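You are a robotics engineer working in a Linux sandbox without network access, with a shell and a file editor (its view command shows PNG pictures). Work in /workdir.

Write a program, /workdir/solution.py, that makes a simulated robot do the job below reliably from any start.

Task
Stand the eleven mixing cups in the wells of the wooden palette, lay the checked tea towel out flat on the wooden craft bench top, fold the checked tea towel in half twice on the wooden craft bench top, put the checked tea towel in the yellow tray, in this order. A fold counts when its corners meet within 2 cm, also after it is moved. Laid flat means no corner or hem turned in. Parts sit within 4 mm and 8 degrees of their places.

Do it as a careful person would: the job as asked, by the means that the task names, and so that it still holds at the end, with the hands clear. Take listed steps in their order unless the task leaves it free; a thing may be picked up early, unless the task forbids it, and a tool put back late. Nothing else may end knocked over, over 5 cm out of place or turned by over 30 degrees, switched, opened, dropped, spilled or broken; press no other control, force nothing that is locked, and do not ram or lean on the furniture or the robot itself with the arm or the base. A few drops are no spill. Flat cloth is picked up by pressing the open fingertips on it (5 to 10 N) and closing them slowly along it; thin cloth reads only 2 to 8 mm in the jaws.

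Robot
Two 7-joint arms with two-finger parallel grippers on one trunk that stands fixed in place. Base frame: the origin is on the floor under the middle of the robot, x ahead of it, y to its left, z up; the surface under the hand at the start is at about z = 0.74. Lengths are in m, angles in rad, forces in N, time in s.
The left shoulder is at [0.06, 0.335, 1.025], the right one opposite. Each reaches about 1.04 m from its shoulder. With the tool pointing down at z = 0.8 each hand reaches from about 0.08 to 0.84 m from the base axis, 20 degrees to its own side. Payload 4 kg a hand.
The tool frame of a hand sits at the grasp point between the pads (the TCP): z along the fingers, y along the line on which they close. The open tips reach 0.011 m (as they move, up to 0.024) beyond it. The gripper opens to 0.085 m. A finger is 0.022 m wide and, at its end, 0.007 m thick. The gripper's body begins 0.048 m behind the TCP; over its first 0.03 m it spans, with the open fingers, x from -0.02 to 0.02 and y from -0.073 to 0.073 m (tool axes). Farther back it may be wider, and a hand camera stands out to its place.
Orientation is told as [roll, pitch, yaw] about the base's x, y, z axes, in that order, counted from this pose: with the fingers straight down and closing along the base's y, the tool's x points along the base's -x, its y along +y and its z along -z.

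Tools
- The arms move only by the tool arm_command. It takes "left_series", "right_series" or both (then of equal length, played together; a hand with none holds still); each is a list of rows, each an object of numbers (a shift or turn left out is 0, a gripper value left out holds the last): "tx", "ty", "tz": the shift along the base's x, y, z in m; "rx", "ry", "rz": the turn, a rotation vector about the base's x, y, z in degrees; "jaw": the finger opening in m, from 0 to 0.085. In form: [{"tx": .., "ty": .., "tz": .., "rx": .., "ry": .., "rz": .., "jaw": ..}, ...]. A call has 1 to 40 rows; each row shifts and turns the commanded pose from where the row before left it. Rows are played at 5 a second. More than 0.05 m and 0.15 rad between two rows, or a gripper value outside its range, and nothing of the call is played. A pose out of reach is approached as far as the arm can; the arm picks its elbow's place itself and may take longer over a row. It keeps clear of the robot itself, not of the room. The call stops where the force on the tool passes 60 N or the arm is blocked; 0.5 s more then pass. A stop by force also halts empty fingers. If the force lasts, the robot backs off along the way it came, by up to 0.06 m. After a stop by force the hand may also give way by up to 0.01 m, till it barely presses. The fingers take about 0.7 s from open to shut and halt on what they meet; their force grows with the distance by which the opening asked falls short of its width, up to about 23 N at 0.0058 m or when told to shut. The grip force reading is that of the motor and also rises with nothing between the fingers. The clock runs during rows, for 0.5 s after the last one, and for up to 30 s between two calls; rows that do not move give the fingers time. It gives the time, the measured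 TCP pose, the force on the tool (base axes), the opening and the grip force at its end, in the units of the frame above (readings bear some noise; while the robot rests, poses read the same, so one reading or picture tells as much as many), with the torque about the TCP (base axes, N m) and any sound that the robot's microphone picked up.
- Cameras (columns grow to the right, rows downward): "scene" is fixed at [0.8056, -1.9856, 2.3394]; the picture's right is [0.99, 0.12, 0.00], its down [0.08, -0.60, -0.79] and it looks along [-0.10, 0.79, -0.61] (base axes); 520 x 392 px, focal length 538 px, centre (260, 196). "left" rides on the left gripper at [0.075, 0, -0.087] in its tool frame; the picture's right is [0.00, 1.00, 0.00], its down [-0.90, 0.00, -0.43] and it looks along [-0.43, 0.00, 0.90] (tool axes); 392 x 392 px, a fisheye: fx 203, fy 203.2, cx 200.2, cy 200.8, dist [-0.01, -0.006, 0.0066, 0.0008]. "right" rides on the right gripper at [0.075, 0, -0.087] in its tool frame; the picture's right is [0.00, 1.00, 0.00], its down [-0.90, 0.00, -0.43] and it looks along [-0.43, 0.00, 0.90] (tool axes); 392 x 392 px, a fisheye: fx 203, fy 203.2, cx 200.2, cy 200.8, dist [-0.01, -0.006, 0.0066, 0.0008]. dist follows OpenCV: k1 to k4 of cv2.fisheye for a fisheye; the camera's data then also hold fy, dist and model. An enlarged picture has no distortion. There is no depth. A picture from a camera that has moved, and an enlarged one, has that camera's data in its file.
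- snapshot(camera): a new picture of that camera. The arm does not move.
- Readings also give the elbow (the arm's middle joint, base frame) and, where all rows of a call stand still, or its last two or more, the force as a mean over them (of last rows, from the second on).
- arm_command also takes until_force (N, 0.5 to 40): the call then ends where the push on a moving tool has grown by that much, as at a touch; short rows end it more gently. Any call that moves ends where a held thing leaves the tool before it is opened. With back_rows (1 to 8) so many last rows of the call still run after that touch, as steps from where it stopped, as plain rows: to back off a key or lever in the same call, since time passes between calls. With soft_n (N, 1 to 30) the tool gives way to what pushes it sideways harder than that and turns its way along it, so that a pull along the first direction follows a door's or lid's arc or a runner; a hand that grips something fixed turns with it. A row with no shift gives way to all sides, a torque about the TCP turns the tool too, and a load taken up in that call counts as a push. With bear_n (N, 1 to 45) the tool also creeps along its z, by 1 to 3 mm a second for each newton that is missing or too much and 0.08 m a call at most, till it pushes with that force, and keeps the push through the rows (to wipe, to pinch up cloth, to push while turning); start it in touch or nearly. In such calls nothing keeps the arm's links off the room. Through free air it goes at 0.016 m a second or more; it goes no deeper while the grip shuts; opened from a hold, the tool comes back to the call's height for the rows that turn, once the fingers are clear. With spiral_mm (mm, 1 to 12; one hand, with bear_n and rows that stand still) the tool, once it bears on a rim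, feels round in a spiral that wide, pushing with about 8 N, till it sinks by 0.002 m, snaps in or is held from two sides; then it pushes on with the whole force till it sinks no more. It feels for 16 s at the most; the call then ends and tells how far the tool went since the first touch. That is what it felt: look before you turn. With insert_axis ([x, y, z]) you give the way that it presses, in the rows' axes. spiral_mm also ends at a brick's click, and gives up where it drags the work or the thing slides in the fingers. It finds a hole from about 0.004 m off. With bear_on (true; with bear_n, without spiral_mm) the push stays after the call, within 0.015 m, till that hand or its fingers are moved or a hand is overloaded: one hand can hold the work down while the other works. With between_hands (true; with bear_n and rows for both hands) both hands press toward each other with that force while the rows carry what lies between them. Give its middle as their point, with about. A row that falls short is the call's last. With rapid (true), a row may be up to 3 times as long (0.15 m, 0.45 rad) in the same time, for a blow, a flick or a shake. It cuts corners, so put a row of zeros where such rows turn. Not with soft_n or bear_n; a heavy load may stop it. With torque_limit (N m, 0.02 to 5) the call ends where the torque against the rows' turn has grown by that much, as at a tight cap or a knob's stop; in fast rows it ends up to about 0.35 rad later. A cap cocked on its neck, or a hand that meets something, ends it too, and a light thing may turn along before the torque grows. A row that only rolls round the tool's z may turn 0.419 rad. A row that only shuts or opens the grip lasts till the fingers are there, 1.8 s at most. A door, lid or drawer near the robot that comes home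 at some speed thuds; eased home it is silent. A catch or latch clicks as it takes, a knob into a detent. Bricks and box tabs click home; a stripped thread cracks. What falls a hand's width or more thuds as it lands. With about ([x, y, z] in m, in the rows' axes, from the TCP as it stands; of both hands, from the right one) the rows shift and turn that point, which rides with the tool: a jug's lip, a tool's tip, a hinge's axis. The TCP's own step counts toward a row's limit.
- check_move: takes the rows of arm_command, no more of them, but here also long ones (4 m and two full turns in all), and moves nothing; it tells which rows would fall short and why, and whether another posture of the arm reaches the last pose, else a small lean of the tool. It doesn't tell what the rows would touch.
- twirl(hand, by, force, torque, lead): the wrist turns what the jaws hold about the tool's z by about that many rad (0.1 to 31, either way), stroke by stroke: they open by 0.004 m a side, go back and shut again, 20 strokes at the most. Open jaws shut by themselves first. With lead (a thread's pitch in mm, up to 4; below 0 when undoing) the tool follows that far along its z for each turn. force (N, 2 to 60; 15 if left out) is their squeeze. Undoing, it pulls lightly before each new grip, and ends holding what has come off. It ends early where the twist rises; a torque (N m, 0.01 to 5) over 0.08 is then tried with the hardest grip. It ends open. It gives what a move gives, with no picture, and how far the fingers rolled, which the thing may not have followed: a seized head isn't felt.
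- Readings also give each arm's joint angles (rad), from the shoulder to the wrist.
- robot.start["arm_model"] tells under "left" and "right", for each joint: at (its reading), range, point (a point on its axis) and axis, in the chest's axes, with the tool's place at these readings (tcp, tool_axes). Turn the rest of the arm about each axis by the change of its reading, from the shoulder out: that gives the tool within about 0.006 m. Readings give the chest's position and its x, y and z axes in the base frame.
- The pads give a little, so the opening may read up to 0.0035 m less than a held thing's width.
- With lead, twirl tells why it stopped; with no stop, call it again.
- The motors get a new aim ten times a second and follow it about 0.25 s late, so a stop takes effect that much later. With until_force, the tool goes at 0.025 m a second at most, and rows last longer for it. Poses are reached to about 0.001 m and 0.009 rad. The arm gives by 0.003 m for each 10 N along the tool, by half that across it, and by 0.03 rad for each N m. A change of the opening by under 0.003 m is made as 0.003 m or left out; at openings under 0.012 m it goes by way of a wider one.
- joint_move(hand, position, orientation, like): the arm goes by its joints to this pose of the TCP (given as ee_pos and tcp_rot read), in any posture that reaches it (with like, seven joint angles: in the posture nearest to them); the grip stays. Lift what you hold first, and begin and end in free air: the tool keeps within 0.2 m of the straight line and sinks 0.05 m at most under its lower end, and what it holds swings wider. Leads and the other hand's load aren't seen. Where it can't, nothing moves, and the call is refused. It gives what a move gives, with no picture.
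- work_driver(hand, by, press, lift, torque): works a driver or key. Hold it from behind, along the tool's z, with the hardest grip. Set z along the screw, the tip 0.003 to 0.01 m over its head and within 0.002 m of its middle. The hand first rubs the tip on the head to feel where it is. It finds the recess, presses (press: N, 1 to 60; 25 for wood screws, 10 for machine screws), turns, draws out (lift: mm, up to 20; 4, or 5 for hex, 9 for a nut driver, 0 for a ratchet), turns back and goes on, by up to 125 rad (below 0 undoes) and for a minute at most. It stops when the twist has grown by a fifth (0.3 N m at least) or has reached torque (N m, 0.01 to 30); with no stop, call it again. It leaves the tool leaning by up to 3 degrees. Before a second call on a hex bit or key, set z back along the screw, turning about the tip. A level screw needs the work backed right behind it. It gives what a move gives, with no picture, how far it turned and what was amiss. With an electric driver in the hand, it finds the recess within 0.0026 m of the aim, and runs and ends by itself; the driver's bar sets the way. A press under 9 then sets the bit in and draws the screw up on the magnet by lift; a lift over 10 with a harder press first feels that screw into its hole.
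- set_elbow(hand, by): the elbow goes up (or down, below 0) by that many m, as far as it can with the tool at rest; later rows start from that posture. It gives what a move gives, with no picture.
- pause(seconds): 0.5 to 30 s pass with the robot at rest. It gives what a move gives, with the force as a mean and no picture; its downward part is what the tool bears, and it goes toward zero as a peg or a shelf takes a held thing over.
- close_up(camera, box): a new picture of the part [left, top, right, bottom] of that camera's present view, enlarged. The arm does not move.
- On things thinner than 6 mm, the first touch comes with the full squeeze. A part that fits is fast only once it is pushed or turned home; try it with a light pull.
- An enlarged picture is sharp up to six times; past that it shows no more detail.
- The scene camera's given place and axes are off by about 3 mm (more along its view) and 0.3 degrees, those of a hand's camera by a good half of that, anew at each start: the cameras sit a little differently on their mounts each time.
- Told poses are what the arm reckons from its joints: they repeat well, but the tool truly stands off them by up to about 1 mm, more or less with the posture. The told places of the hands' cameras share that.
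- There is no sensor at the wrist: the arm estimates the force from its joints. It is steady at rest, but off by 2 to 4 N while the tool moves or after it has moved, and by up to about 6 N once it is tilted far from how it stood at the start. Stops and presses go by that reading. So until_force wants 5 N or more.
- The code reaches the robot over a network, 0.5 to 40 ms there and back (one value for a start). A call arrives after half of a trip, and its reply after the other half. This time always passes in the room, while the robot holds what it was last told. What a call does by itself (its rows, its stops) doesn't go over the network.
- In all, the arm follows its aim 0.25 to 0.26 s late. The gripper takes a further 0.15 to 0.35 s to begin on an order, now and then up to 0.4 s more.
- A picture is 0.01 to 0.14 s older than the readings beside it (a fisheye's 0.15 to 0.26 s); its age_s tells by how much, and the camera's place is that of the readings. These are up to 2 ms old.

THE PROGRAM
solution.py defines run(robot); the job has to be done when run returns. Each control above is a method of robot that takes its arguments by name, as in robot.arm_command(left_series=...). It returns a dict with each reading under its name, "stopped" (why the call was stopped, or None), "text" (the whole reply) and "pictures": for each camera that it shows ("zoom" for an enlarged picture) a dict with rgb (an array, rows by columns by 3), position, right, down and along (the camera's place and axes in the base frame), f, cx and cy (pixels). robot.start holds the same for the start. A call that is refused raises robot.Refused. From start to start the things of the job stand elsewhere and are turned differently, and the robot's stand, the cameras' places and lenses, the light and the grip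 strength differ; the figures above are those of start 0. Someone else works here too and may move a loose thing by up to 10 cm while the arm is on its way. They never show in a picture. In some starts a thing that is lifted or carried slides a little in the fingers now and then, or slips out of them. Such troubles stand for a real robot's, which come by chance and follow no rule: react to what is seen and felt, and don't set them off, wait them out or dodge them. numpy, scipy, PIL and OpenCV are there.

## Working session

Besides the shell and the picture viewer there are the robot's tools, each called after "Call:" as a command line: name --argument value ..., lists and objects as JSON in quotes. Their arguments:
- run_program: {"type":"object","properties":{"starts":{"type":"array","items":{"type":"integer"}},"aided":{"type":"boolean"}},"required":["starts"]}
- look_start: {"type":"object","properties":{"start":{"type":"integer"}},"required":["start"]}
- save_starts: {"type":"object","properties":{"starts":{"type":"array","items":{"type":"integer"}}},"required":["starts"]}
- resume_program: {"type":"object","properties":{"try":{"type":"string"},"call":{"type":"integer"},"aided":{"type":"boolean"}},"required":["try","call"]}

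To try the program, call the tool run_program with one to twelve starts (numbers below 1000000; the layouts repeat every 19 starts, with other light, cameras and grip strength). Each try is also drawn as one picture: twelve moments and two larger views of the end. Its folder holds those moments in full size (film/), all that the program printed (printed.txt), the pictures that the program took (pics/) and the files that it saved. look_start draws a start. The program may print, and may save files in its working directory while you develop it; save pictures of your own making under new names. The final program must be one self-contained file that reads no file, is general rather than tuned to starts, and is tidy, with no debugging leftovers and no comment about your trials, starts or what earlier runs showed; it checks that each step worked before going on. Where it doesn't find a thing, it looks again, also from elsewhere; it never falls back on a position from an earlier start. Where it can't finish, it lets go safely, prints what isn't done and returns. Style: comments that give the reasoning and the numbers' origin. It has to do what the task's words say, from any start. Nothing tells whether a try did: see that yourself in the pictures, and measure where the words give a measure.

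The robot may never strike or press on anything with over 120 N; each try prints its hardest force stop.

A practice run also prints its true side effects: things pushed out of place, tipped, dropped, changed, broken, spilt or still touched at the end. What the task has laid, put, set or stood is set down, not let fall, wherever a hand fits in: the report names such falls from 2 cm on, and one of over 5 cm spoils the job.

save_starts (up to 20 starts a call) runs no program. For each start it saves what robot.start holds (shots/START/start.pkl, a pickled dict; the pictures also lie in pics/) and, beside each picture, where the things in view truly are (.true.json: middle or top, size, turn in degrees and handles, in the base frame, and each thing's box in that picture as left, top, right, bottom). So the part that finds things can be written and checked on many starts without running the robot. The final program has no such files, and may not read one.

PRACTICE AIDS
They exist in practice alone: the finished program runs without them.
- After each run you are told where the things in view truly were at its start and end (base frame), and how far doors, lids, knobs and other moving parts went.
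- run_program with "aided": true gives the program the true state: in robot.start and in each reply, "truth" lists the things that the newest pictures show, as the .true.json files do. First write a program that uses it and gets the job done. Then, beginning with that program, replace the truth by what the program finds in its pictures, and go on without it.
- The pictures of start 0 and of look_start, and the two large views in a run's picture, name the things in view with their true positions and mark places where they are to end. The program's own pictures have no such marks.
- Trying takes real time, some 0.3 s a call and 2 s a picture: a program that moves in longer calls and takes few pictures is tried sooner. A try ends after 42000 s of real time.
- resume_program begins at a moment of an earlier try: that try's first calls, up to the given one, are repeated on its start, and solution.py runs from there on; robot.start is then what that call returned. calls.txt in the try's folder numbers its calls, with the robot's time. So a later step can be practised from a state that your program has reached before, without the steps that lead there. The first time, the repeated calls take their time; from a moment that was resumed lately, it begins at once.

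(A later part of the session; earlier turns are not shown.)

```bash
cd /workdir && cat src/p0* src/p1*
```

```text
"""Stand eleven mixing cups in a palette, then spread, fold and put away a tea towel.

Everything is found with the two hand cameras: the scene camera stands somewhere else at
each start and may see next to nothing. Their pictures are projected onto level planes of
known height, which gives metric top views without any depth.

Lengths are in m, forces in N and angles in degrees, unless a comment says otherwise.
"""
import itertools
from dataclasses import dataclass, replace
from functools import cached_property

import cv2
import numpy as np
from scipy import ndimage
from scipy.optimize import least_squares, minimize
from scipy.spatial.transform import Rotation

HANDS = ("left", "right")
SIDE = {"left": 1, "right": -1}
OTHER = {"left": "right", "right": "left"}
UP = np.array([0.0, 0.0, 1.0])
BENCH_Z = 0.74  # from the robot's data sheet


class Trouble(Exception):
    """A step did not go as planned; the caller may look again and retry."""


class Slipped(Trouble):
    """What a hand held has left its fingers."""


class OutOfSight(Trouble):
    """A picture does not show what it was taken for."""


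def report(trouble):
    print(f"Trying again, because {trouble}.")
    log('TROUBLE', trouble)  # DEV


def unit(vector):
    vector = np.asarray(vector, float)
    return vector / max(np.linalg.norm(vector), 1e-12)


def direction(angle):
    """The level unit vector at this angle from the base's x."""
    return np.array([np.cos(np.radians(angle)), np.sin(np.radians(angle))])


def bearing(vector):
    return float(np.degrees(np.arctan2(vector[1], vector[0])))


def wrap(angle, about=0.0, period=360.0):
    """The equivalent of an angle that lies nearest to `about`."""
    return about + (angle - about + period / 2) % period - period / 2


def cross(a, b):
    return a[0] * b[1] - a[1] * b[0]


def at_height(xy, z):
    xy = np.asarray(xy, float)[..., :2]
    return np.concatenate([xy, np.full(xy.shape[:-1] + (1,), z)], axis=-1)


def climb(score, start, steps):
    """The parameters near `start` at which a score is highest; `steps` are the first strides."""
    simplex = np.vstack([np.zeros(len(steps)), np.eye(len(steps))])
    best = minimize(lambda x: -score(start + x * steps), simplex[0], method="Nelder-Mead",
                    options={"initial_simplex": simplex, "xatol": 0.03, "fatol": 1.0})
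    return start + best.x * steps
# ----------------------------------------------------------------------------------------
# Arms
#
# A pose is [x, y, z, heading, lean about x, lean about y] of the TCP. With no lean the
# fingers point down, the camera sits towards the heading and the jaws close across it.
# The heading is never wrapped, so a path cannot wind the wrist the wrong way round.
# ----------------------------------------------------------------------------------------

SHOULDER = {hand: np.array([0.06, 0.335 * SIDE[hand], 1.025]) for hand in HANDS}
UPPER_ARM, FOREARM, WRIST_TO_TCP = 0.421, 0.314, 0.310  # between the arm model's joints
WRIST_SPANS = 0.265, 0.722  # shoulder to wrist; the elbow's range allows 0.244 to 0.735
FINGER_WIDTH, FINGER_THICKNESS, JAW_MAX = 0.022, 0.007, 0.085
CAMERA_IN_TOOL = np.array([0.075, 0.0, -0.087])
ROW_KEYS = ("tx", "ty", "tz", "rx", "ry", "rz")
ROW_SHIFT, ROW_TURN, CALL_ROWS = 0.04, 8.3, 40  # inside arm_command's limits


def tip_length(opening):
    """How far the fingertips reach beyond the TCP: they swing on an arc, fitted to the
    data sheet's 0.024 m when shut and 0.011 m when open."""
    return 0.024 - 0.055 + np.sqrt(0.055 ** 2 - (opening / 2 - 0.007) ** 2)


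SHUT_TIP = (0.0, 0.0, tip_length(0.0))


def tool_axes(pose):
    lean = Rotation.from_rotvec([pose[4], pose[5], 0.0], degrees=True)
    turn = Rotation.from_euler("z", pose[3], degrees=True)
    return (lean * turn).as_matrix() @ np.diag([1.0, -1.0, -1.0])


def tool_pose(point, heading, lean=0.0, towards=None, offset=(0.0, 0.0, 0.0)):
    """The pose that puts `offset` (tool frame) at `point`, with the fingers swung by `lean`
    from straight down towards a bearing (by default the heading)."""
    x, y = lean * direction(heading if towards is None else towards)
    pose = np.array([0.0, 0.0, 0.0, heading, y, -x])
    pose[:3] = np.asarray(point, float) - tool_axes(pose) @ np.asarray(offset, float)
    return pose


def pose_of(position, axes, near_heading):
    """The pose that has these tool axes."""
    up = -axes[:, 2]
    lean = unit([-up[1], up[0], 0.0]) * np.arccos(np.clip(up[2], -1.0, 1.0))
    heading = bearing(Rotation.from_rotvec(-lean).apply(axes[:, 0]))
    return np.array([*position, wrap(heading, near_heading), *np.degrees(lean[:2])])


def shifted(pose, x=0.0, y=0.0, z=0.0):
    return pose + np.array([x, y, z, 0.0, 0.0, 0.0])


def azimuth(hand, point):
    """The heading at which the last joint is in the middle of its range."""
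    return bearing(np.asarray(point)[:2] - SHOULDER[hand][:2])


def wrist_offset(hand, pose):
    return pose[:3] - WRIST_TO_TCP * tool_axes(pose)[:, 2] - SHOULDER[hand]


def elbow_offset(wrist):
    """Where the elbow is when it points upward; both as seen from the shoulder."""
    span, along = np.linalg.norm(wrist), unit(wrist)
    cosine = min((UPPER_ARM ** 2 + span ** 2 - FOREARM ** 2) / (2 * UPPER_ARM * span), 1.0)
    return UPPER_ARM * (cosine * along + np.sqrt(1 - cosine ** 2) * unit(UP - along[2] * along))


def wrist_angles(hand, pose):
    """With the elbow up: how far the wrist is bent, and how far its last joint is turned."""
    wrist = wrist_offset(hand, pose)
    x, y, z = unit(wrist - elbow_offset(wrist)) @ tool_axes(pose)
    return bearing((z, np.hypot(x, y))), wrap(bearing((x, y)), pose[3] - azimuth(hand, pose))


def in_reach(hand, pose):
    """Whether elbow and wrist stay short of their ends; the wrist's is at 117 degrees."""
    span = np.linalg.norm(wrist_offset(hand, pose))
    return WRIST_SPANS[0] < span < WRIST_SPANS[1] and wrist_angles(hand, pose)[0] < 109


def clearance(poses):
    """The gap between the two arms, whose own guard lets the cameras touch. Each arm is a
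    chain of balls of 0.045 m radius; the one for the camera reaches 0.095 m from the axis."""
    balls = []
    for hand, pose in poses.items():
        wrist = wrist_offset(hand, pose)
        palm, camera = pose[:3] + [[0.0, 0.0, -0.05], [0.05, 0.0, -0.1]] @ tool_axes(pose).T
        joints = [palm, SHOULDER[hand] + wrist, SHOULDER[hand] + elbow_offset(wrist), SHOULDER[hand]]
        balls.append(np.vstack([camera, *(np.linspace(a, b, 12) for a, b in zip(joints, joints[1:]))]))
    return np.linalg.norm(balls[0][:, None] - balls[1], axis=-1).min() - 2 * 0.045


def drawn_in(hand, pose):
    """The nearest pose that the elbow's range allows: the straight way between two poses in
    reach may leave it."""
    wrist = wrist_offset(hand, pose)
    return shifted(pose, *(unit(wrist) * np.clip(np.linalg.norm(wrist), *WRIST_SPANS) - wrist))


def reaching_pose(hand, point, heading, offset):
    """A pose in free air, leaning away from the shoulder no more than the reach demands."""
    for lean in sorted(range(-40, 65, 5), key=abs):
        pose = tool_pose(point, heading, lean, azimuth(hand, point), offset)
        if in_reach(hand, pose):
            return pose
    raise Trouble(f"the {hand} hand cannot reach {np.round(point, 2)}")


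class Arms:
    """Absolute moves on top of arm_command's relative rows."""

    def __init__(self, robot):
        self.robot = robot
        self.readings = robot.start
        self.aim = {}      # the commanded pose, which the robot does not tell
        self.samples = {}  # how many readings that estimate rests on
        self.still = True
        if "t" not in self.readings: self.readings = robot.pause(seconds=0.5)  # DEV
        for hand in HANDS:
            self.resync(hand, 0.0)

    def call(self, control, **arguments):
        try:
            reply = getattr(self.robot, control)(**arguments)
        except self.robot.Refused as refusal:
            raise Trouble(f"{control} was refused: {refusal}") from refusal
        if "t" in reply:
            self.readings, self.still = reply, control == "pause"
        dev_call(control, arguments, reply)  # DEV
        return reply

    @property
    def time(self):
        return self.readings["t"]

    def opening(self, hand):
        return self.readings[f"{hand}_gripper_width"]

    def force(self, hand):
        return np.array(self.readings[f"{hand}_wrist_force"])

    def pose(self, hand, near_heading=None):
        """The measured pose."""
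        told = Rotation.from_euler("xyz", self.readings[f"{hand}_tcp_rot"]).as_matrix()
        return pose_of(self.readings[f"{hand}_ee_pos"], told @ np.diag([-1.0, 1.0, -1.0]),
                       self.aim[hand][3] if near_heading is None else near_heading)

    def resync(self, hand, near_heading=None):
        self.aim[hand] = self.pose(hand, near_heading)
        self.samples[hand] = 0

    def rows(self, paths, shift, turn):
        """Rows through the hands' waypoints, in step, and the pose that each row aims at."""
        aims = {hand: [self.aim[hand]] for hand in paths}
        for waypoints in zip(*(np.atleast_2d(path) for path in paths.values())):
            legs = [goal - aims[hand][-1] for hand, goal in zip(paths, waypoints)]
            need = max(max(np.linalg.norm(leg[:3]) / shift,
                           (abs(leg[3]) + np.linalg.norm(leg[4:])) / turn) for leg in legs)
            for hand, goal in zip(paths, waypoints):
                poses = np.linspace(aims[hand][-1], goal, int(need) + 2)[1:]
                aims[hand].extend(drawn_in(hand, pose) for pose in poses)
        rows = {hand: [] for hand in paths}
        for hand, poses in aims.items():
            for a, b in zip(poses, poses[1:]):
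                swing = Rotation.from_matrix(tool_axes(b) @ tool_axes(a).T)
                values = [*(b - a)[:3], *swing.as_rotvec(degrees=True)]
                rows[hand].append(dict(zip(ROW_KEYS, map(float, values))))
        return rows, aims

    def can_move(self, paths):
        rows, _ = self.rows(paths, 0.3, 45.0)
        reply = self.call("check_move", **{f"{hand}_series": rows[hand] for hand in paths})
        return not any("would fall short" in key for key in reply)

    def move(self, paths, jaw=(), step=ROW_SHIFT, rapid=False, **options):
        """Take each hand through its waypoints. Returns False if until_force ended the
        move, and raises Trouble if anything else kept a hand from arriving."""
        # Rapid rows turn no faster than others, since that would swing the elbow out.
        rows, aims = self.rows(paths, 2.5 * step if rapid else step, ROW_TURN)
        if rapid:
            options["rapid"] = True
            for hand in paths:
                self.raise_elbow(hand)
        for hand in paths:
            widths = jaw.get(hand, ()) if isinstance(jaw, dict) else jaw
            for row, width in zip(rows[hand], np.atleast_1d(widths)):
                row["jaw"] = float(width)
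        for first in range(0, len(next(iter(rows.values()))), CALL_ROWS):
            part = {f"{hand}_series": rows[hand][first:first + CALL_ROWS] for hand in paths}
            reply = self.call("arm_command", **part, **options)
            why = reply["stopped"] or next((f"{key}: {reply[key]}" for key in reply
                                            if "out of reach" in key), None)
            if why:
                for hand in paths:
                    passed = np.array(aims[hand][first:first + CALL_ROWS + 1])[:, 3]
                    self.resync(hand, (passed.min() + passed.max()) / 2)
                if "as much as was asked" in why:
                    return False
                raise (Slipped if "left the tool" in why else Trouble)(why)
        for hand in paths:
            if "bear_n" in options:  # the tool has crept off the path
                self.samples[hand] = 0
            # Readings scatter by 1 mm about the commanded pose, so they are averaged.
            goal = aims[hand][-1]
            self.samples[hand] = min(self.samples[hand] + 1, 6)
            self.aim[hand] = goal + (self.pose(hand, goal[3]) - goal) / self.samples[hand]
        return True

    def raise_elbow(self, hand):
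        """The elbow drifts as the arm picks its own posture, and a wall may stand 0.2 m beside it."""
        upright = SHOULDER[hand] + elbow_offset(wrist_offset(hand, self.pose(hand)))
        if np.linalg.norm(self.readings[f"{hand}_elbow"] - upright) > 0.08:
            log('  elbow', hand, self.readings[f"{hand}_elbow"] - upright)  # DEV
            self.call("set_elbow", hand=hand, by=0.1)

    def shift(self, hands, x=0.0, y=0.0, z=0.0, **options):
        return self.move({hand: shifted(self.aim[hand], x, y, z) for hand in hands}, **options)

    def set_jaws(self, hands, *widths, **options):
        """One standing row for each of the widths."""
        rows = [{"jaw": float(width)} for width in widths]
        reply = self.call("arm_command", **{f"{hand}_series": rows for hand in hands}, **options)
        if options or reply["stopped"]:
            for hand in hands:
                self.resync(hand)

    def settle(self):
        """Pictures are 0.25 s old, and that long before a move ends the hand is still under way."""
        if not self.still:
            self.call("pause", seconds=0.7)

    def is_flipped(self, hand):
        """Whether the wrist has bent through straight, which turns its range round."""
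        return np.cos(self.readings[f"{hand}_joint angles"][4]) < -0.5

    def go_home(self, hand):
        """Into a known posture, elbow up and every rolling joint near the middle of its
        range: the arms may start with the wrist wound almost to either of its ends."""
        self.call("joint_move", hand=hand, position=[0.42, 0.335 * SIDE[hand], 1.08],
                  orientation=[0.0, 0.0, np.pi], like=[0.0, 0.2, 0.0, 1.6, 0.0, 1.3, 0.0])
        self.resync(hand, 0.0)
```

```bash
cd /workdir && cat src/p6* src/p3*
```

```text
# ----------------------------------------------------------------------------------------
# Seeing the towel
#
# It measures 8 x 6 checks. A pink stripe runs along two sides of every check, and stripes
# are red where they cross. So one corner has a stripe along both its hems, the opposite
# one along neither, and the other two along one hem each.
# ----------------------------------------------------------------------------------------

CHECK, STRIPE = 0.0488, 0.0145
TOWEL_LENGTH, TOWEL_WIDTH = 8 * CHECK, 6 * CHECK
TOWEL_DIAGONAL = np.hypot(TOWEL_LENGTH, TOWEL_WIDTH)
LAYER = 0.002
CLOTH_Z = BENCH_Z + LAYER
# The pattern's misfit is 0.06 to 0.13 at a flat corner and up to 0.2 at a wavy one. Where a
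# fold only looks like a corner, it is 0.22 or more.
REAL_MISFIT = 0.21


def stripe_at(distance):
    """1 on a stripe and 0 off it, at this distance from a striped hem; blurred like a picture."""
    off_middle = np.abs(wrap(distance - STRIPE / 2, period=CHECK))
    return np.clip(0.5 + (STRIPE / 2 - off_middle) / 0.004, 0.0, 1.0)


@dataclass
class Corner:
    """A point that juts out of the towel's outline."""
    point: np.ndarray
    hems: np.ndarray  # unit vectors along its two sides
    stripes: tuple    # for each, 1 if it sets out across a stripe, and -1 if across white
    misfit: float     # how unlike a real, flat corner it looks

    @property
    def real(self):
        return self.misfit < REAL_MISFIT

    @property
    def inward(self):
        return unit(self.hems.sum(axis=0))

    def facing(self, point):
        """The same corner, with that hem first which leads towards a point."""
        order = 1 if (self.hems[0] - self.hems[1]) @ (point - self.point) > 0 else -1
        return Corner(self.point, self.hems[::order], self.stripes[::order], self.misfit)


@dataclass
class Hem:
    """A stretch of hem by which the towel can be lifted."""
    ends: tuple  # as corners that face each other; the first one is real
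    length: float

    @property
    def flat(self):
        return self.ends[1].real


class TowelView(TopView):
    """A top view with the towel picked out."""

    def __init__(self, pictures, low, high, edge_x, z=CLOTH_Z):
        super().__init__(pictures, low, high, z, 0.001)
        usable = self.seen & (self.xy[..., 0] > edge_x)
        usable &= self.brightness > np.median(self.brightness[usable]) - 0.95  # no grippers
        # Wood is no more red than yellow; the squares are by 0.8, or by 0.5 when blurred.
        squares = opened(usable & (self.redness - self.yellowness > 0.35), 2)
        if self.area(squares) < STRIPE ** 2:
            raise OutOfSight("the towel is not in sight")
        # The cloth next to the red squares shows what its colours are in this light.
        beside = usable & (cv2.dilate(squares.astype(np.uint8), disc(12)) > 0)
        beside &= ~squares
        cloth_level = np.percentile(self.yellowness[beside], 35)
        paleness = np.clip((cloth_level + 0.16 - self.yellowness) / 0.12, 0.0, 1.0)
        pale = usable & (paleness > 0.5)
        pale &= self.redness > np.percentile(self.redness[beside & pale], 15) - 0.17  # not green
        pale = opened(pale | squares, 2)
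        self.cloth = ndimage.binary_fill_holes(largest_part(closed(pale, 2), squares))
        self.bare = usable & (paleness < 0.5)
        self.cover = cv2.GaussianBlur(np.float32(~self.bare | self.cloth), (0, 0), 1.5)
        # 0 for white, 1 for pink and 2 for red: the number of stripes at each place.
        white = np.percentile(self.redness[self.cloth], 25)
        self.stripes = np.interp(self.redness - white, [0.0, 0.165, 0.8], [0, 1, 2])
        self.edge = self.outline(self.cloth)
        self.centre = self.xy[self.cloth].mean(axis=0)
        self.cut_off = self.sample(ndimage.distance_transform_edt(self.seen), self.edge) < 6

    @cached_property
    def corners(self):
        """The sharp points of the outline, those most like a real corner first."""
        edge = ndimage.gaussian_filter1d(self.edge, 2.0, axis=0, mode="wrap")
        ahead, behind = np.roll(edge, -18, axis=0) - edge, np.roll(edge, 18, axis=0) - edge
        angles = np.degrees(np.arctan2(cross(ahead.T, behind.T), (ahead * behind).sum(axis=1)))
        angles %= 360
        sharpest = angles == ndimage.minimum_filter1d(angles, 25, mode="wrap")
        sharpest &= ~self.cut_off
        found = [self.match_corner(edge[i], bearing(ahead[i]), bearing(ahead[i]) + angles[i])
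                 for i in np.flatnonzero(sharpest & (angles < max(135, angles.min() + 15)))]
        if not found:
            raise OutOfSight("no tip of the towel shows")
        return sorted(found, key=lambda corner: corner.misfit)

    def shortfall(self, point):
        """How near the outline comes to a point."""
        return np.linalg.norm(self.edge - point, axis=1).min()

    def match_pattern(self, guess, u, v, depth, phase=0.0):
        """Fit a patch of the pattern, and any bare bench beside it, near a guess. Its points
        lie u and v along the guess's hems, and `depth` inside the cloth's edge."""
        on_cloth, by_hem = depth > 0.002, (depth < 0.01) & (u + v < 0.045) & (depth.min() < 0)
        cover = np.clip(0.5 + depth[by_hem] / 0.004, 0.0, 1.0)
        pattern = stripe_at(guess.stripes[0] * (u + phase)) + stripe_at(guess.stripes[1] * v)

        def placed(fit):
            hems = direction([bearing(hem) for hem in guess.hems] + fit[2:4]).T
            return guess.point + fit[:2], hems

        def misfits(fit):
            point, hems = placed(fit)
            xy = point + (np.stack([u, v], axis=1) * (1 + fit[4:])) @ hems
            return np.concatenate([
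                (self.sample(self.stripes, xy) - pattern)[on_cloth] / np.sqrt(on_cloth.sum()),
                (self.sample(self.cover, xy[by_hem]) - cover) / np.sqrt(2 * by_hem.sum() + 1),
                # Cloth shears and wrinkles a little, but hardly stretches.
                [0.4 * hems[0] @ hems[1], *fit[4:]]])

        best = least_squares(misfits, np.zeros(6), x_scale=[0.002, 0.002, 4, 4, 0.05, 0.05],
                             max_nfev=20, ftol=1e-3)
        return Corner(*placed(best.x), guess.stripes, float(np.linalg.norm(best.fun)))

    def match_corner(self, point, first, second):
        """The kind of corner that best fits a point of the outline whose sides run at these
        bearings."""
        u, v = np.mgrid[-0.009:0.075:0.003, -0.009:0.075:0.003]
        u, v = u[u + v < 0.105], v[u + v < 0.105]
        square = direction((first + second) / 2 + np.array([-45, 45])).T
        corner = min((self.match_pattern(Corner(point, square, stripes, 0), u, v, np.minimum(u, v))
                      for stripes in itertools.product((1, -1), repeat=2)),
                     key=lambda match: match.misfit)
        # The pattern fits a corner whose very tip is turned in, but the outline stops short.
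        corner.misfit += 15 * max(self.shortfall(corner.point) - 0.005, 0)
        if not corner.real:
            corner.point, corner.hems = point, direction([first, second]).T
        return corner

    def follow_hem(self, corner):
        """Follow a real corner's first hem, half a check at a time, as far as the pattern fits,
        and yield the stretches that end beside the bare bench. If nothing lies across the hem,
        the one to the crumpled tip at its other end comes last."""
        u, v = (grid.ravel() for grid in np.mgrid[-0.058:-0.003:0.003, 0.003:0.058:0.003])
        length, stride = 1.5 * CHECK, CHECK / 2
        end = replace(corner, point=corner.point + length * corner.hems[0])
        while length < TOWEL_LENGTH - stride / 2:
            guess = replace(end, point=end.point + stride * end.hems[0])
            match = self.match_pattern(guess, u, v, v, length + stride)
            if match.misfit > 0.3 or np.linalg.norm(match.point - guess.point) > 0.008:
                break
            end, length = match, length + stride
            beside, within = [[-0.005, -0.01], [-0.03, -0.01]], [[-0.006, 0.006]]
            if end.real and self.is_bare(end.point + beside @ end.hems) \
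                    and not self.is_bare(end.point + within @ end.hems):
                yield Hem((corner, replace(end, hems=end.hems * [[-1], [1]])), length)
        for tip in self.corners:
            chord = tip.point - corner.point
            distance = np.linalg.norm(chord)
            if not tip.real and length < distance < TOWEL_LENGTH + 0.02 \
                    and chord @ corner.hems[0] > distance * np.cos(np.radians(14)):
                beside = np.linspace(corner.point, tip.point, 10) - 0.02 * corner.hems[1]
                if length > 0.6 * distance or self.is_bare(beside):
                    yield Hem((corner, tip), distance)

    @cached_property
    def box(self):
        return Rectangle.around(self.edge)

    @cached_property
    def outer_corners(self):
        """The corners nearest to those of the box: near right, far right, far left, near left."""
        points = sorted(self.box.corners, key=lambda point: bearing(point - self.box.centre))
        return [min(self.corners, key=lambda corner, point=point: np.linalg.norm(corner.point - point))
                for point in points]

    def corner_facing(self, *ways):
        """Where the outermost hems that face two ways would meet."""
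        local = self.edge @ np.transpose(ways)
        near = np.linalg.norm(local - local[local.sum(axis=1).argmax()], axis=1) < 0.04
        return np.percentile(local[near], 80, axis=0) @ np.array(ways)

    @property
    def share(self):
        """How much of the towel's area it covers."""
        return self.area(self.cloth) / (TOWEL_LENGTH * TOWEL_WIDTH)

    @property
    def is_open(self):
        """Whether no more than a small corner can be turned in."""
        return bool(self.share > 0.97)

    def is_bare(self, points):
        return self.sample(self.cover, points).mean() < 0.25

    def is_whole(self, hem):
        end = hem.ends[1]
        return hem.flat and self.is_bare(end.point + [[-0.01, 0.01], [-0.01, 0.03]] @ end.hems)

    @cached_property
    def hems(self):
        """The best first: a whole hem, else the longest; a crumpled end counts against it."""
        def merit(hem):
            quality = 1 + 2 * self.is_whole(hem) - sum(end.misfit for end in hem.ends)
            return hem.length + CHECK * hem.flat * quality

        found = [hem for corner in self.corners if corner.real for along in corner.hems
                 for hem in self.follow_hem(corner.facing(corner.point + along))]
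        return sorted(found, key=merit, reverse=True)


@dataclass
class TopLayer:
    """The uppermost layer of the flat or folded towel. A place on it is counted from one of its
    corners, along the long hem and along the short one."""
    view: TowelView
    axes: np.ndarray
    stripes: np.ndarray  # as those of a corner
    size: np.ndarray

    @classmethod
    def of_flat(cls, view):
        corner = min(view.outer_corners, key=lambda corner: corner.misfit)
        axes = view.box.axes * np.sign(view.box.axes @ (view.centre - corner.point))[:, None]
        stripes = corner.facing(corner.point + axes[0]).stripes
        return cls(view, axes, np.array(stripes), np.array([TOWEL_LENGTH, TOWEL_WIDTH]))

    def seen_in(self, view):
        """The same layer in a new view, with its corner at the near right."""
        left = view.box.leftward[0]
        return replace(self, view=view, axes=np.array([direction(bearing(left) - 90), left]))

    def find(self, place):
        """Where a place lies, by the phase of the stripes in the check around it. The outline
        alone would be misled by wrinkles, and by lower layers that stick out."""
        view = self.view
        guess = view.centre + (place - self.size / 2) @ self.axes
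        local = (view.xy[view.cloth] - guess) @ self.axes.T
        weights = view.stripes[view.cloth] * (np.abs(local).max(axis=1) < CHECK / 2)
        wave = weights @ np.exp(2j * np.pi * (local + place - self.stripes * STRIPE / 2) / CHECK)
        return guess + np.angle(wave) / (2 * np.pi) * CHECK @ self.axes

    def outline(self):
        """That of all layers, as places on this one."""
        places = np.array(list(itertools.product(
            *(np.linspace(0.04, side - 0.04, round(side / CHECK)) for side in self.size))))
        points = at_height([self.find(place) for place in places], 1)
        return at_height(self.view.edge, 1) @ np.linalg.lstsq(points, places, rcond=None)[0]

    def corner_gap(self):
        """How far apart the four corners of the twice folded towel lie. A longer layer shows in
        the outline. The lowest one may be shorter and hidden, but its corner is the mirror
        image of the top one in the second fold."""
        u, v = self.outline().T
        # A corner ends 1 to 2 mm short of where its hems would meet.
        top, longest = 0.0015 + np.array([(0, 0), (u[v < 0.04].min(), v[u < 0.04].min())])
        on_fold = (v > 0.75 * self.size[1]) & (u > 0.015) & (u < 0.15)
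        slope, width = np.polyfit(u[on_fold], v[on_fold], 1)
        mirrored = -slope * TOWEL_WIDTH, 2 * width - TOWEL_WIDTH + 0.01  # the loop takes up 1 cm
        lowest = np.clip(mirrored, longest, (max(u.max() - self.size[0], longest[0]), np.inf))
        log('  layers', (np.array([top, longest, lowest]) * 1000).round().tolist())  # DEV
        return max(np.linalg.norm(a - b) for a, b in itertools.combinations((top, longest, lowest), 2))

    def fills_its_size(self):
        """Layers that miss each other by 2 cm make the towel 1 cm larger if they lie in line,
        and widen the box around it if they lie askew."""
        view = self.view
        sides = np.sqrt(12 * np.linalg.eigvalsh(np.cov(view.xy[view.cloth].T)))  # of a rectangle
        body, box = sides - sorted(self.size), np.sort(view.box.size) - sorted(self.size)
        dev_gap(view, body, box)  # DEV
        return np.abs(body).max() < 0.009 and box.max() < 0.017
# ----------------------------------------------------------------------------------------
# The bench, the green board and the tray. Their sizes are measured, their places are not
# known beforehand.
# ----------------------------------------------------------------------------------------

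BOARD_SIZE, BOARD_Z = (0.35, 0.27), BENCH_Z + 0.011
TRAY_SIZE, TRAY_FLOOR_Z, TRAY_RIM_Z = (0.27, 0.22), BENCH_Z + 0.004, BENCH_Z + 0.024
TRAY_YELLOWNESS = 0.55  # the tray's is above 0.65, the woods' below 0.45 even in the shade


@dataclass
class Rectangle:
    centre: np.ndarray
    angle: float  # of the long side
    size: tuple

    @classmethod
    def around(cls, points):
        centre, size, angle = cv2.minAreaRect(np.asarray(points, np.float32) * 1000)
        if size[0] < size[1]:
            size, angle = size[::-1], angle + 90
        return cls(np.array(centre) / 1000, wrap(angle, period=180), tuple(np.array(size) / 1000))

    @property
    def axes(self):
        return np.array([direction(self.angle), direction(self.angle + 90)])

    @property
    def corners(self):
        signs = np.array([[-1, -1], [1, -1], [1, 1], [-1, 1]])
        return self.centre + (signs * self.size / 2) @ self.axes

    @property
    def leftward(self):
        """Its axis that is nearest to the base's y, and its length along that."""
        side = np.argmax(np.abs(self.axes[:, 1]))
        return self.axes[side] * np.sign(self.axes[side, 1]), self.size[side]

    def outside(self, xy):
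        """How far points lie beyond the sides; negative inside."""
        local = (np.asarray(xy)[..., :2] - self.centre) @ self.axes.T
        return np.max(np.abs(local) - np.array(self.size) / 2, axis=-1)


def board_mask(view):
    """The board has a redness of -0.23, and everything else on the bench none or more."""
    green = opened(view.seen & (view.redness < -0.12) & (view.yellowness > 0.0), 1)
    return largest_part(closed(green, 0.02 / view.cell))


def tray_mask(view):
    yellow = view.seen & (view.yellowness > TRAY_YELLOWNESS) & (view.redness < 0.4)
    return ndimage.binary_fill_holes(largest_part(opened(yellow, 2)))


def find_rectangle(eyes, hand, name, mask_of, size, z, near=None):
    """Find a coloured rectangle of known size: look, move over what shows of it and look
    again until it shows whole. Where nothing shows, the hand searches its side of the bench."""
    side = SIDE[hand]
    search = [(0.48, 0.33 * side), (0.48, 0.05 * side), (0.62, 0.33 * side), (0.40, 0.45 * side)]
    spot = search.pop(0) if near is None else near
    for _ in range(8):
        eyes.arms.move({hand: viewing_pose(hand, spot, 0.43)}, jaw=JAW_MAX, rapid=True)
        view = TopView([eyes.snapshot(hand)], np.subtract(spot, (0.3, 0.45)),
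                       np.add(spot, (0.3, 0.45)), z, 0.0015)
        mask = mask_of(view)
        if view.area(mask) > 0.1 * size[0] * size[1]:
            found = Rectangle.around(view.outline(mask))
            log(name, found)  # DEV
            whole = np.abs(np.subtract(found.size, size)).max() < 0.02
            if whole and np.linalg.norm(found.centre - spot) < 0.06:
                return Rectangle(found.centre, found.angle, size), view
            if np.linalg.norm(found.centre - spot) > 0.01:
                spot = found.centre
                continue
        if not search:
            break
        spot = search.pop(0)
    raise Trouble(f"the {name} was not found")


def find_board(eyes, near=None):
    return find_rectangle(eyes, "right", "green board", board_mask, BOARD_SIZE, BOARD_Z, near)


def find_tray(eyes, near=None):
    return find_rectangle(eyes, "left", "yellow tray", tray_mask, TRAY_SIZE, TRAY_RIM_Z, near)


def near_edge(view):
    """The least x of the bench top in a view; the floor before it is grey."""
    wood = view.seen & (view.yellowness > WOOD_COLOUR[1] / 2) & (view.redness > 0.03)
    xy = view.at_level(view.xy[opened(wood, 0.006 / view.cell)], BENCH_Z)
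    return np.percentile(xy[:, 0], 0.5)


def follow_tray(eyes, tray):
    """Where the tray is now, from as much of it as the left hand sees from where it stands:
    somebody may have moved it while the arm was on its way."""
    view = TopView([eyes.snapshot("left")], tray.centre - 0.3, tray.centre + 0.3, TRAY_RIM_Z, 0.003)
    uncovered = view.seen & (view.yellowness > WOOD_COLOUR[1] - 0.05)
    xy, yellow = view.xy[uncovered], view.yellowness[uncovered] > TRAY_YELLOWNESS
    before = np.array([*tray.centre, tray.angle])

    def agreement(fit):
        inside = np.clip(0.5 - Rectangle(fit[:2], fit[2], TRAY_SIZE).outside(xy) / 0.01, 0, 1)
        # What the picture does not decide stays as it was.
        return -np.abs(inside - yellow).sum() - np.abs(fit - before) @ [1000, 1000, 2]

    fit = climb(agreement, before, [0.03, 0.03, 5])
    log('follow tray', fit - before)  # DEV
    return Rectangle(fit[:2], fit[2], TRAY_SIZE) if np.linalg.norm(fit[:2] - tray.centre) > 0.012 else tray


def wall_grip(tray):
    """The pose that holds the tray by the middle of its right-hand wall, which is 3 mm thick."""
    leftward, breadth = tray.leftward
    wall = tray.centre - (breadth / 2 - 0.002) * leftward
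    return tool_pose(at_height(wall, TRAY_FLOOR_Z + 0.009), bearing(leftward) - 90, offset=SHUT_TIP)


def slide_tray(eyes, tray, goal):
    """Slide the tray on to the rectangle `goal`, and return where it is then seen."""
    arms = eyes.arms
    for _ in range(5):
        grip = wall_grip(tray)
        if np.linalg.norm(tray.centre - goal.centre) < 0.012 and abs(grip - wall_grip(goal))[3] < 4:
            return tray
        arms.move({"left": shifted(grip, z=0.07)}, jaw=0.024, rapid=True)
        if follow_tray(eyes, tray) is tray:
            arms.move({"left": shifted(grip, z=0.02)})
            if arms.move({"left": grip}, until_force=10):
                arms.set_jaws(["left"], 0, 0, 0)
                if 0.001 < arms.opening("left") < 0.006:
                    arms.move({"left": wall_grip(goal)}, step=0.02)
                arms.set_jaws(["left"], 0.02)
        arms.shift(["left"], z=0.07)
        tray, _ = find_tray(eyes, goal.centre)
    raise Trouble("the tray did not slide to where it should")
```

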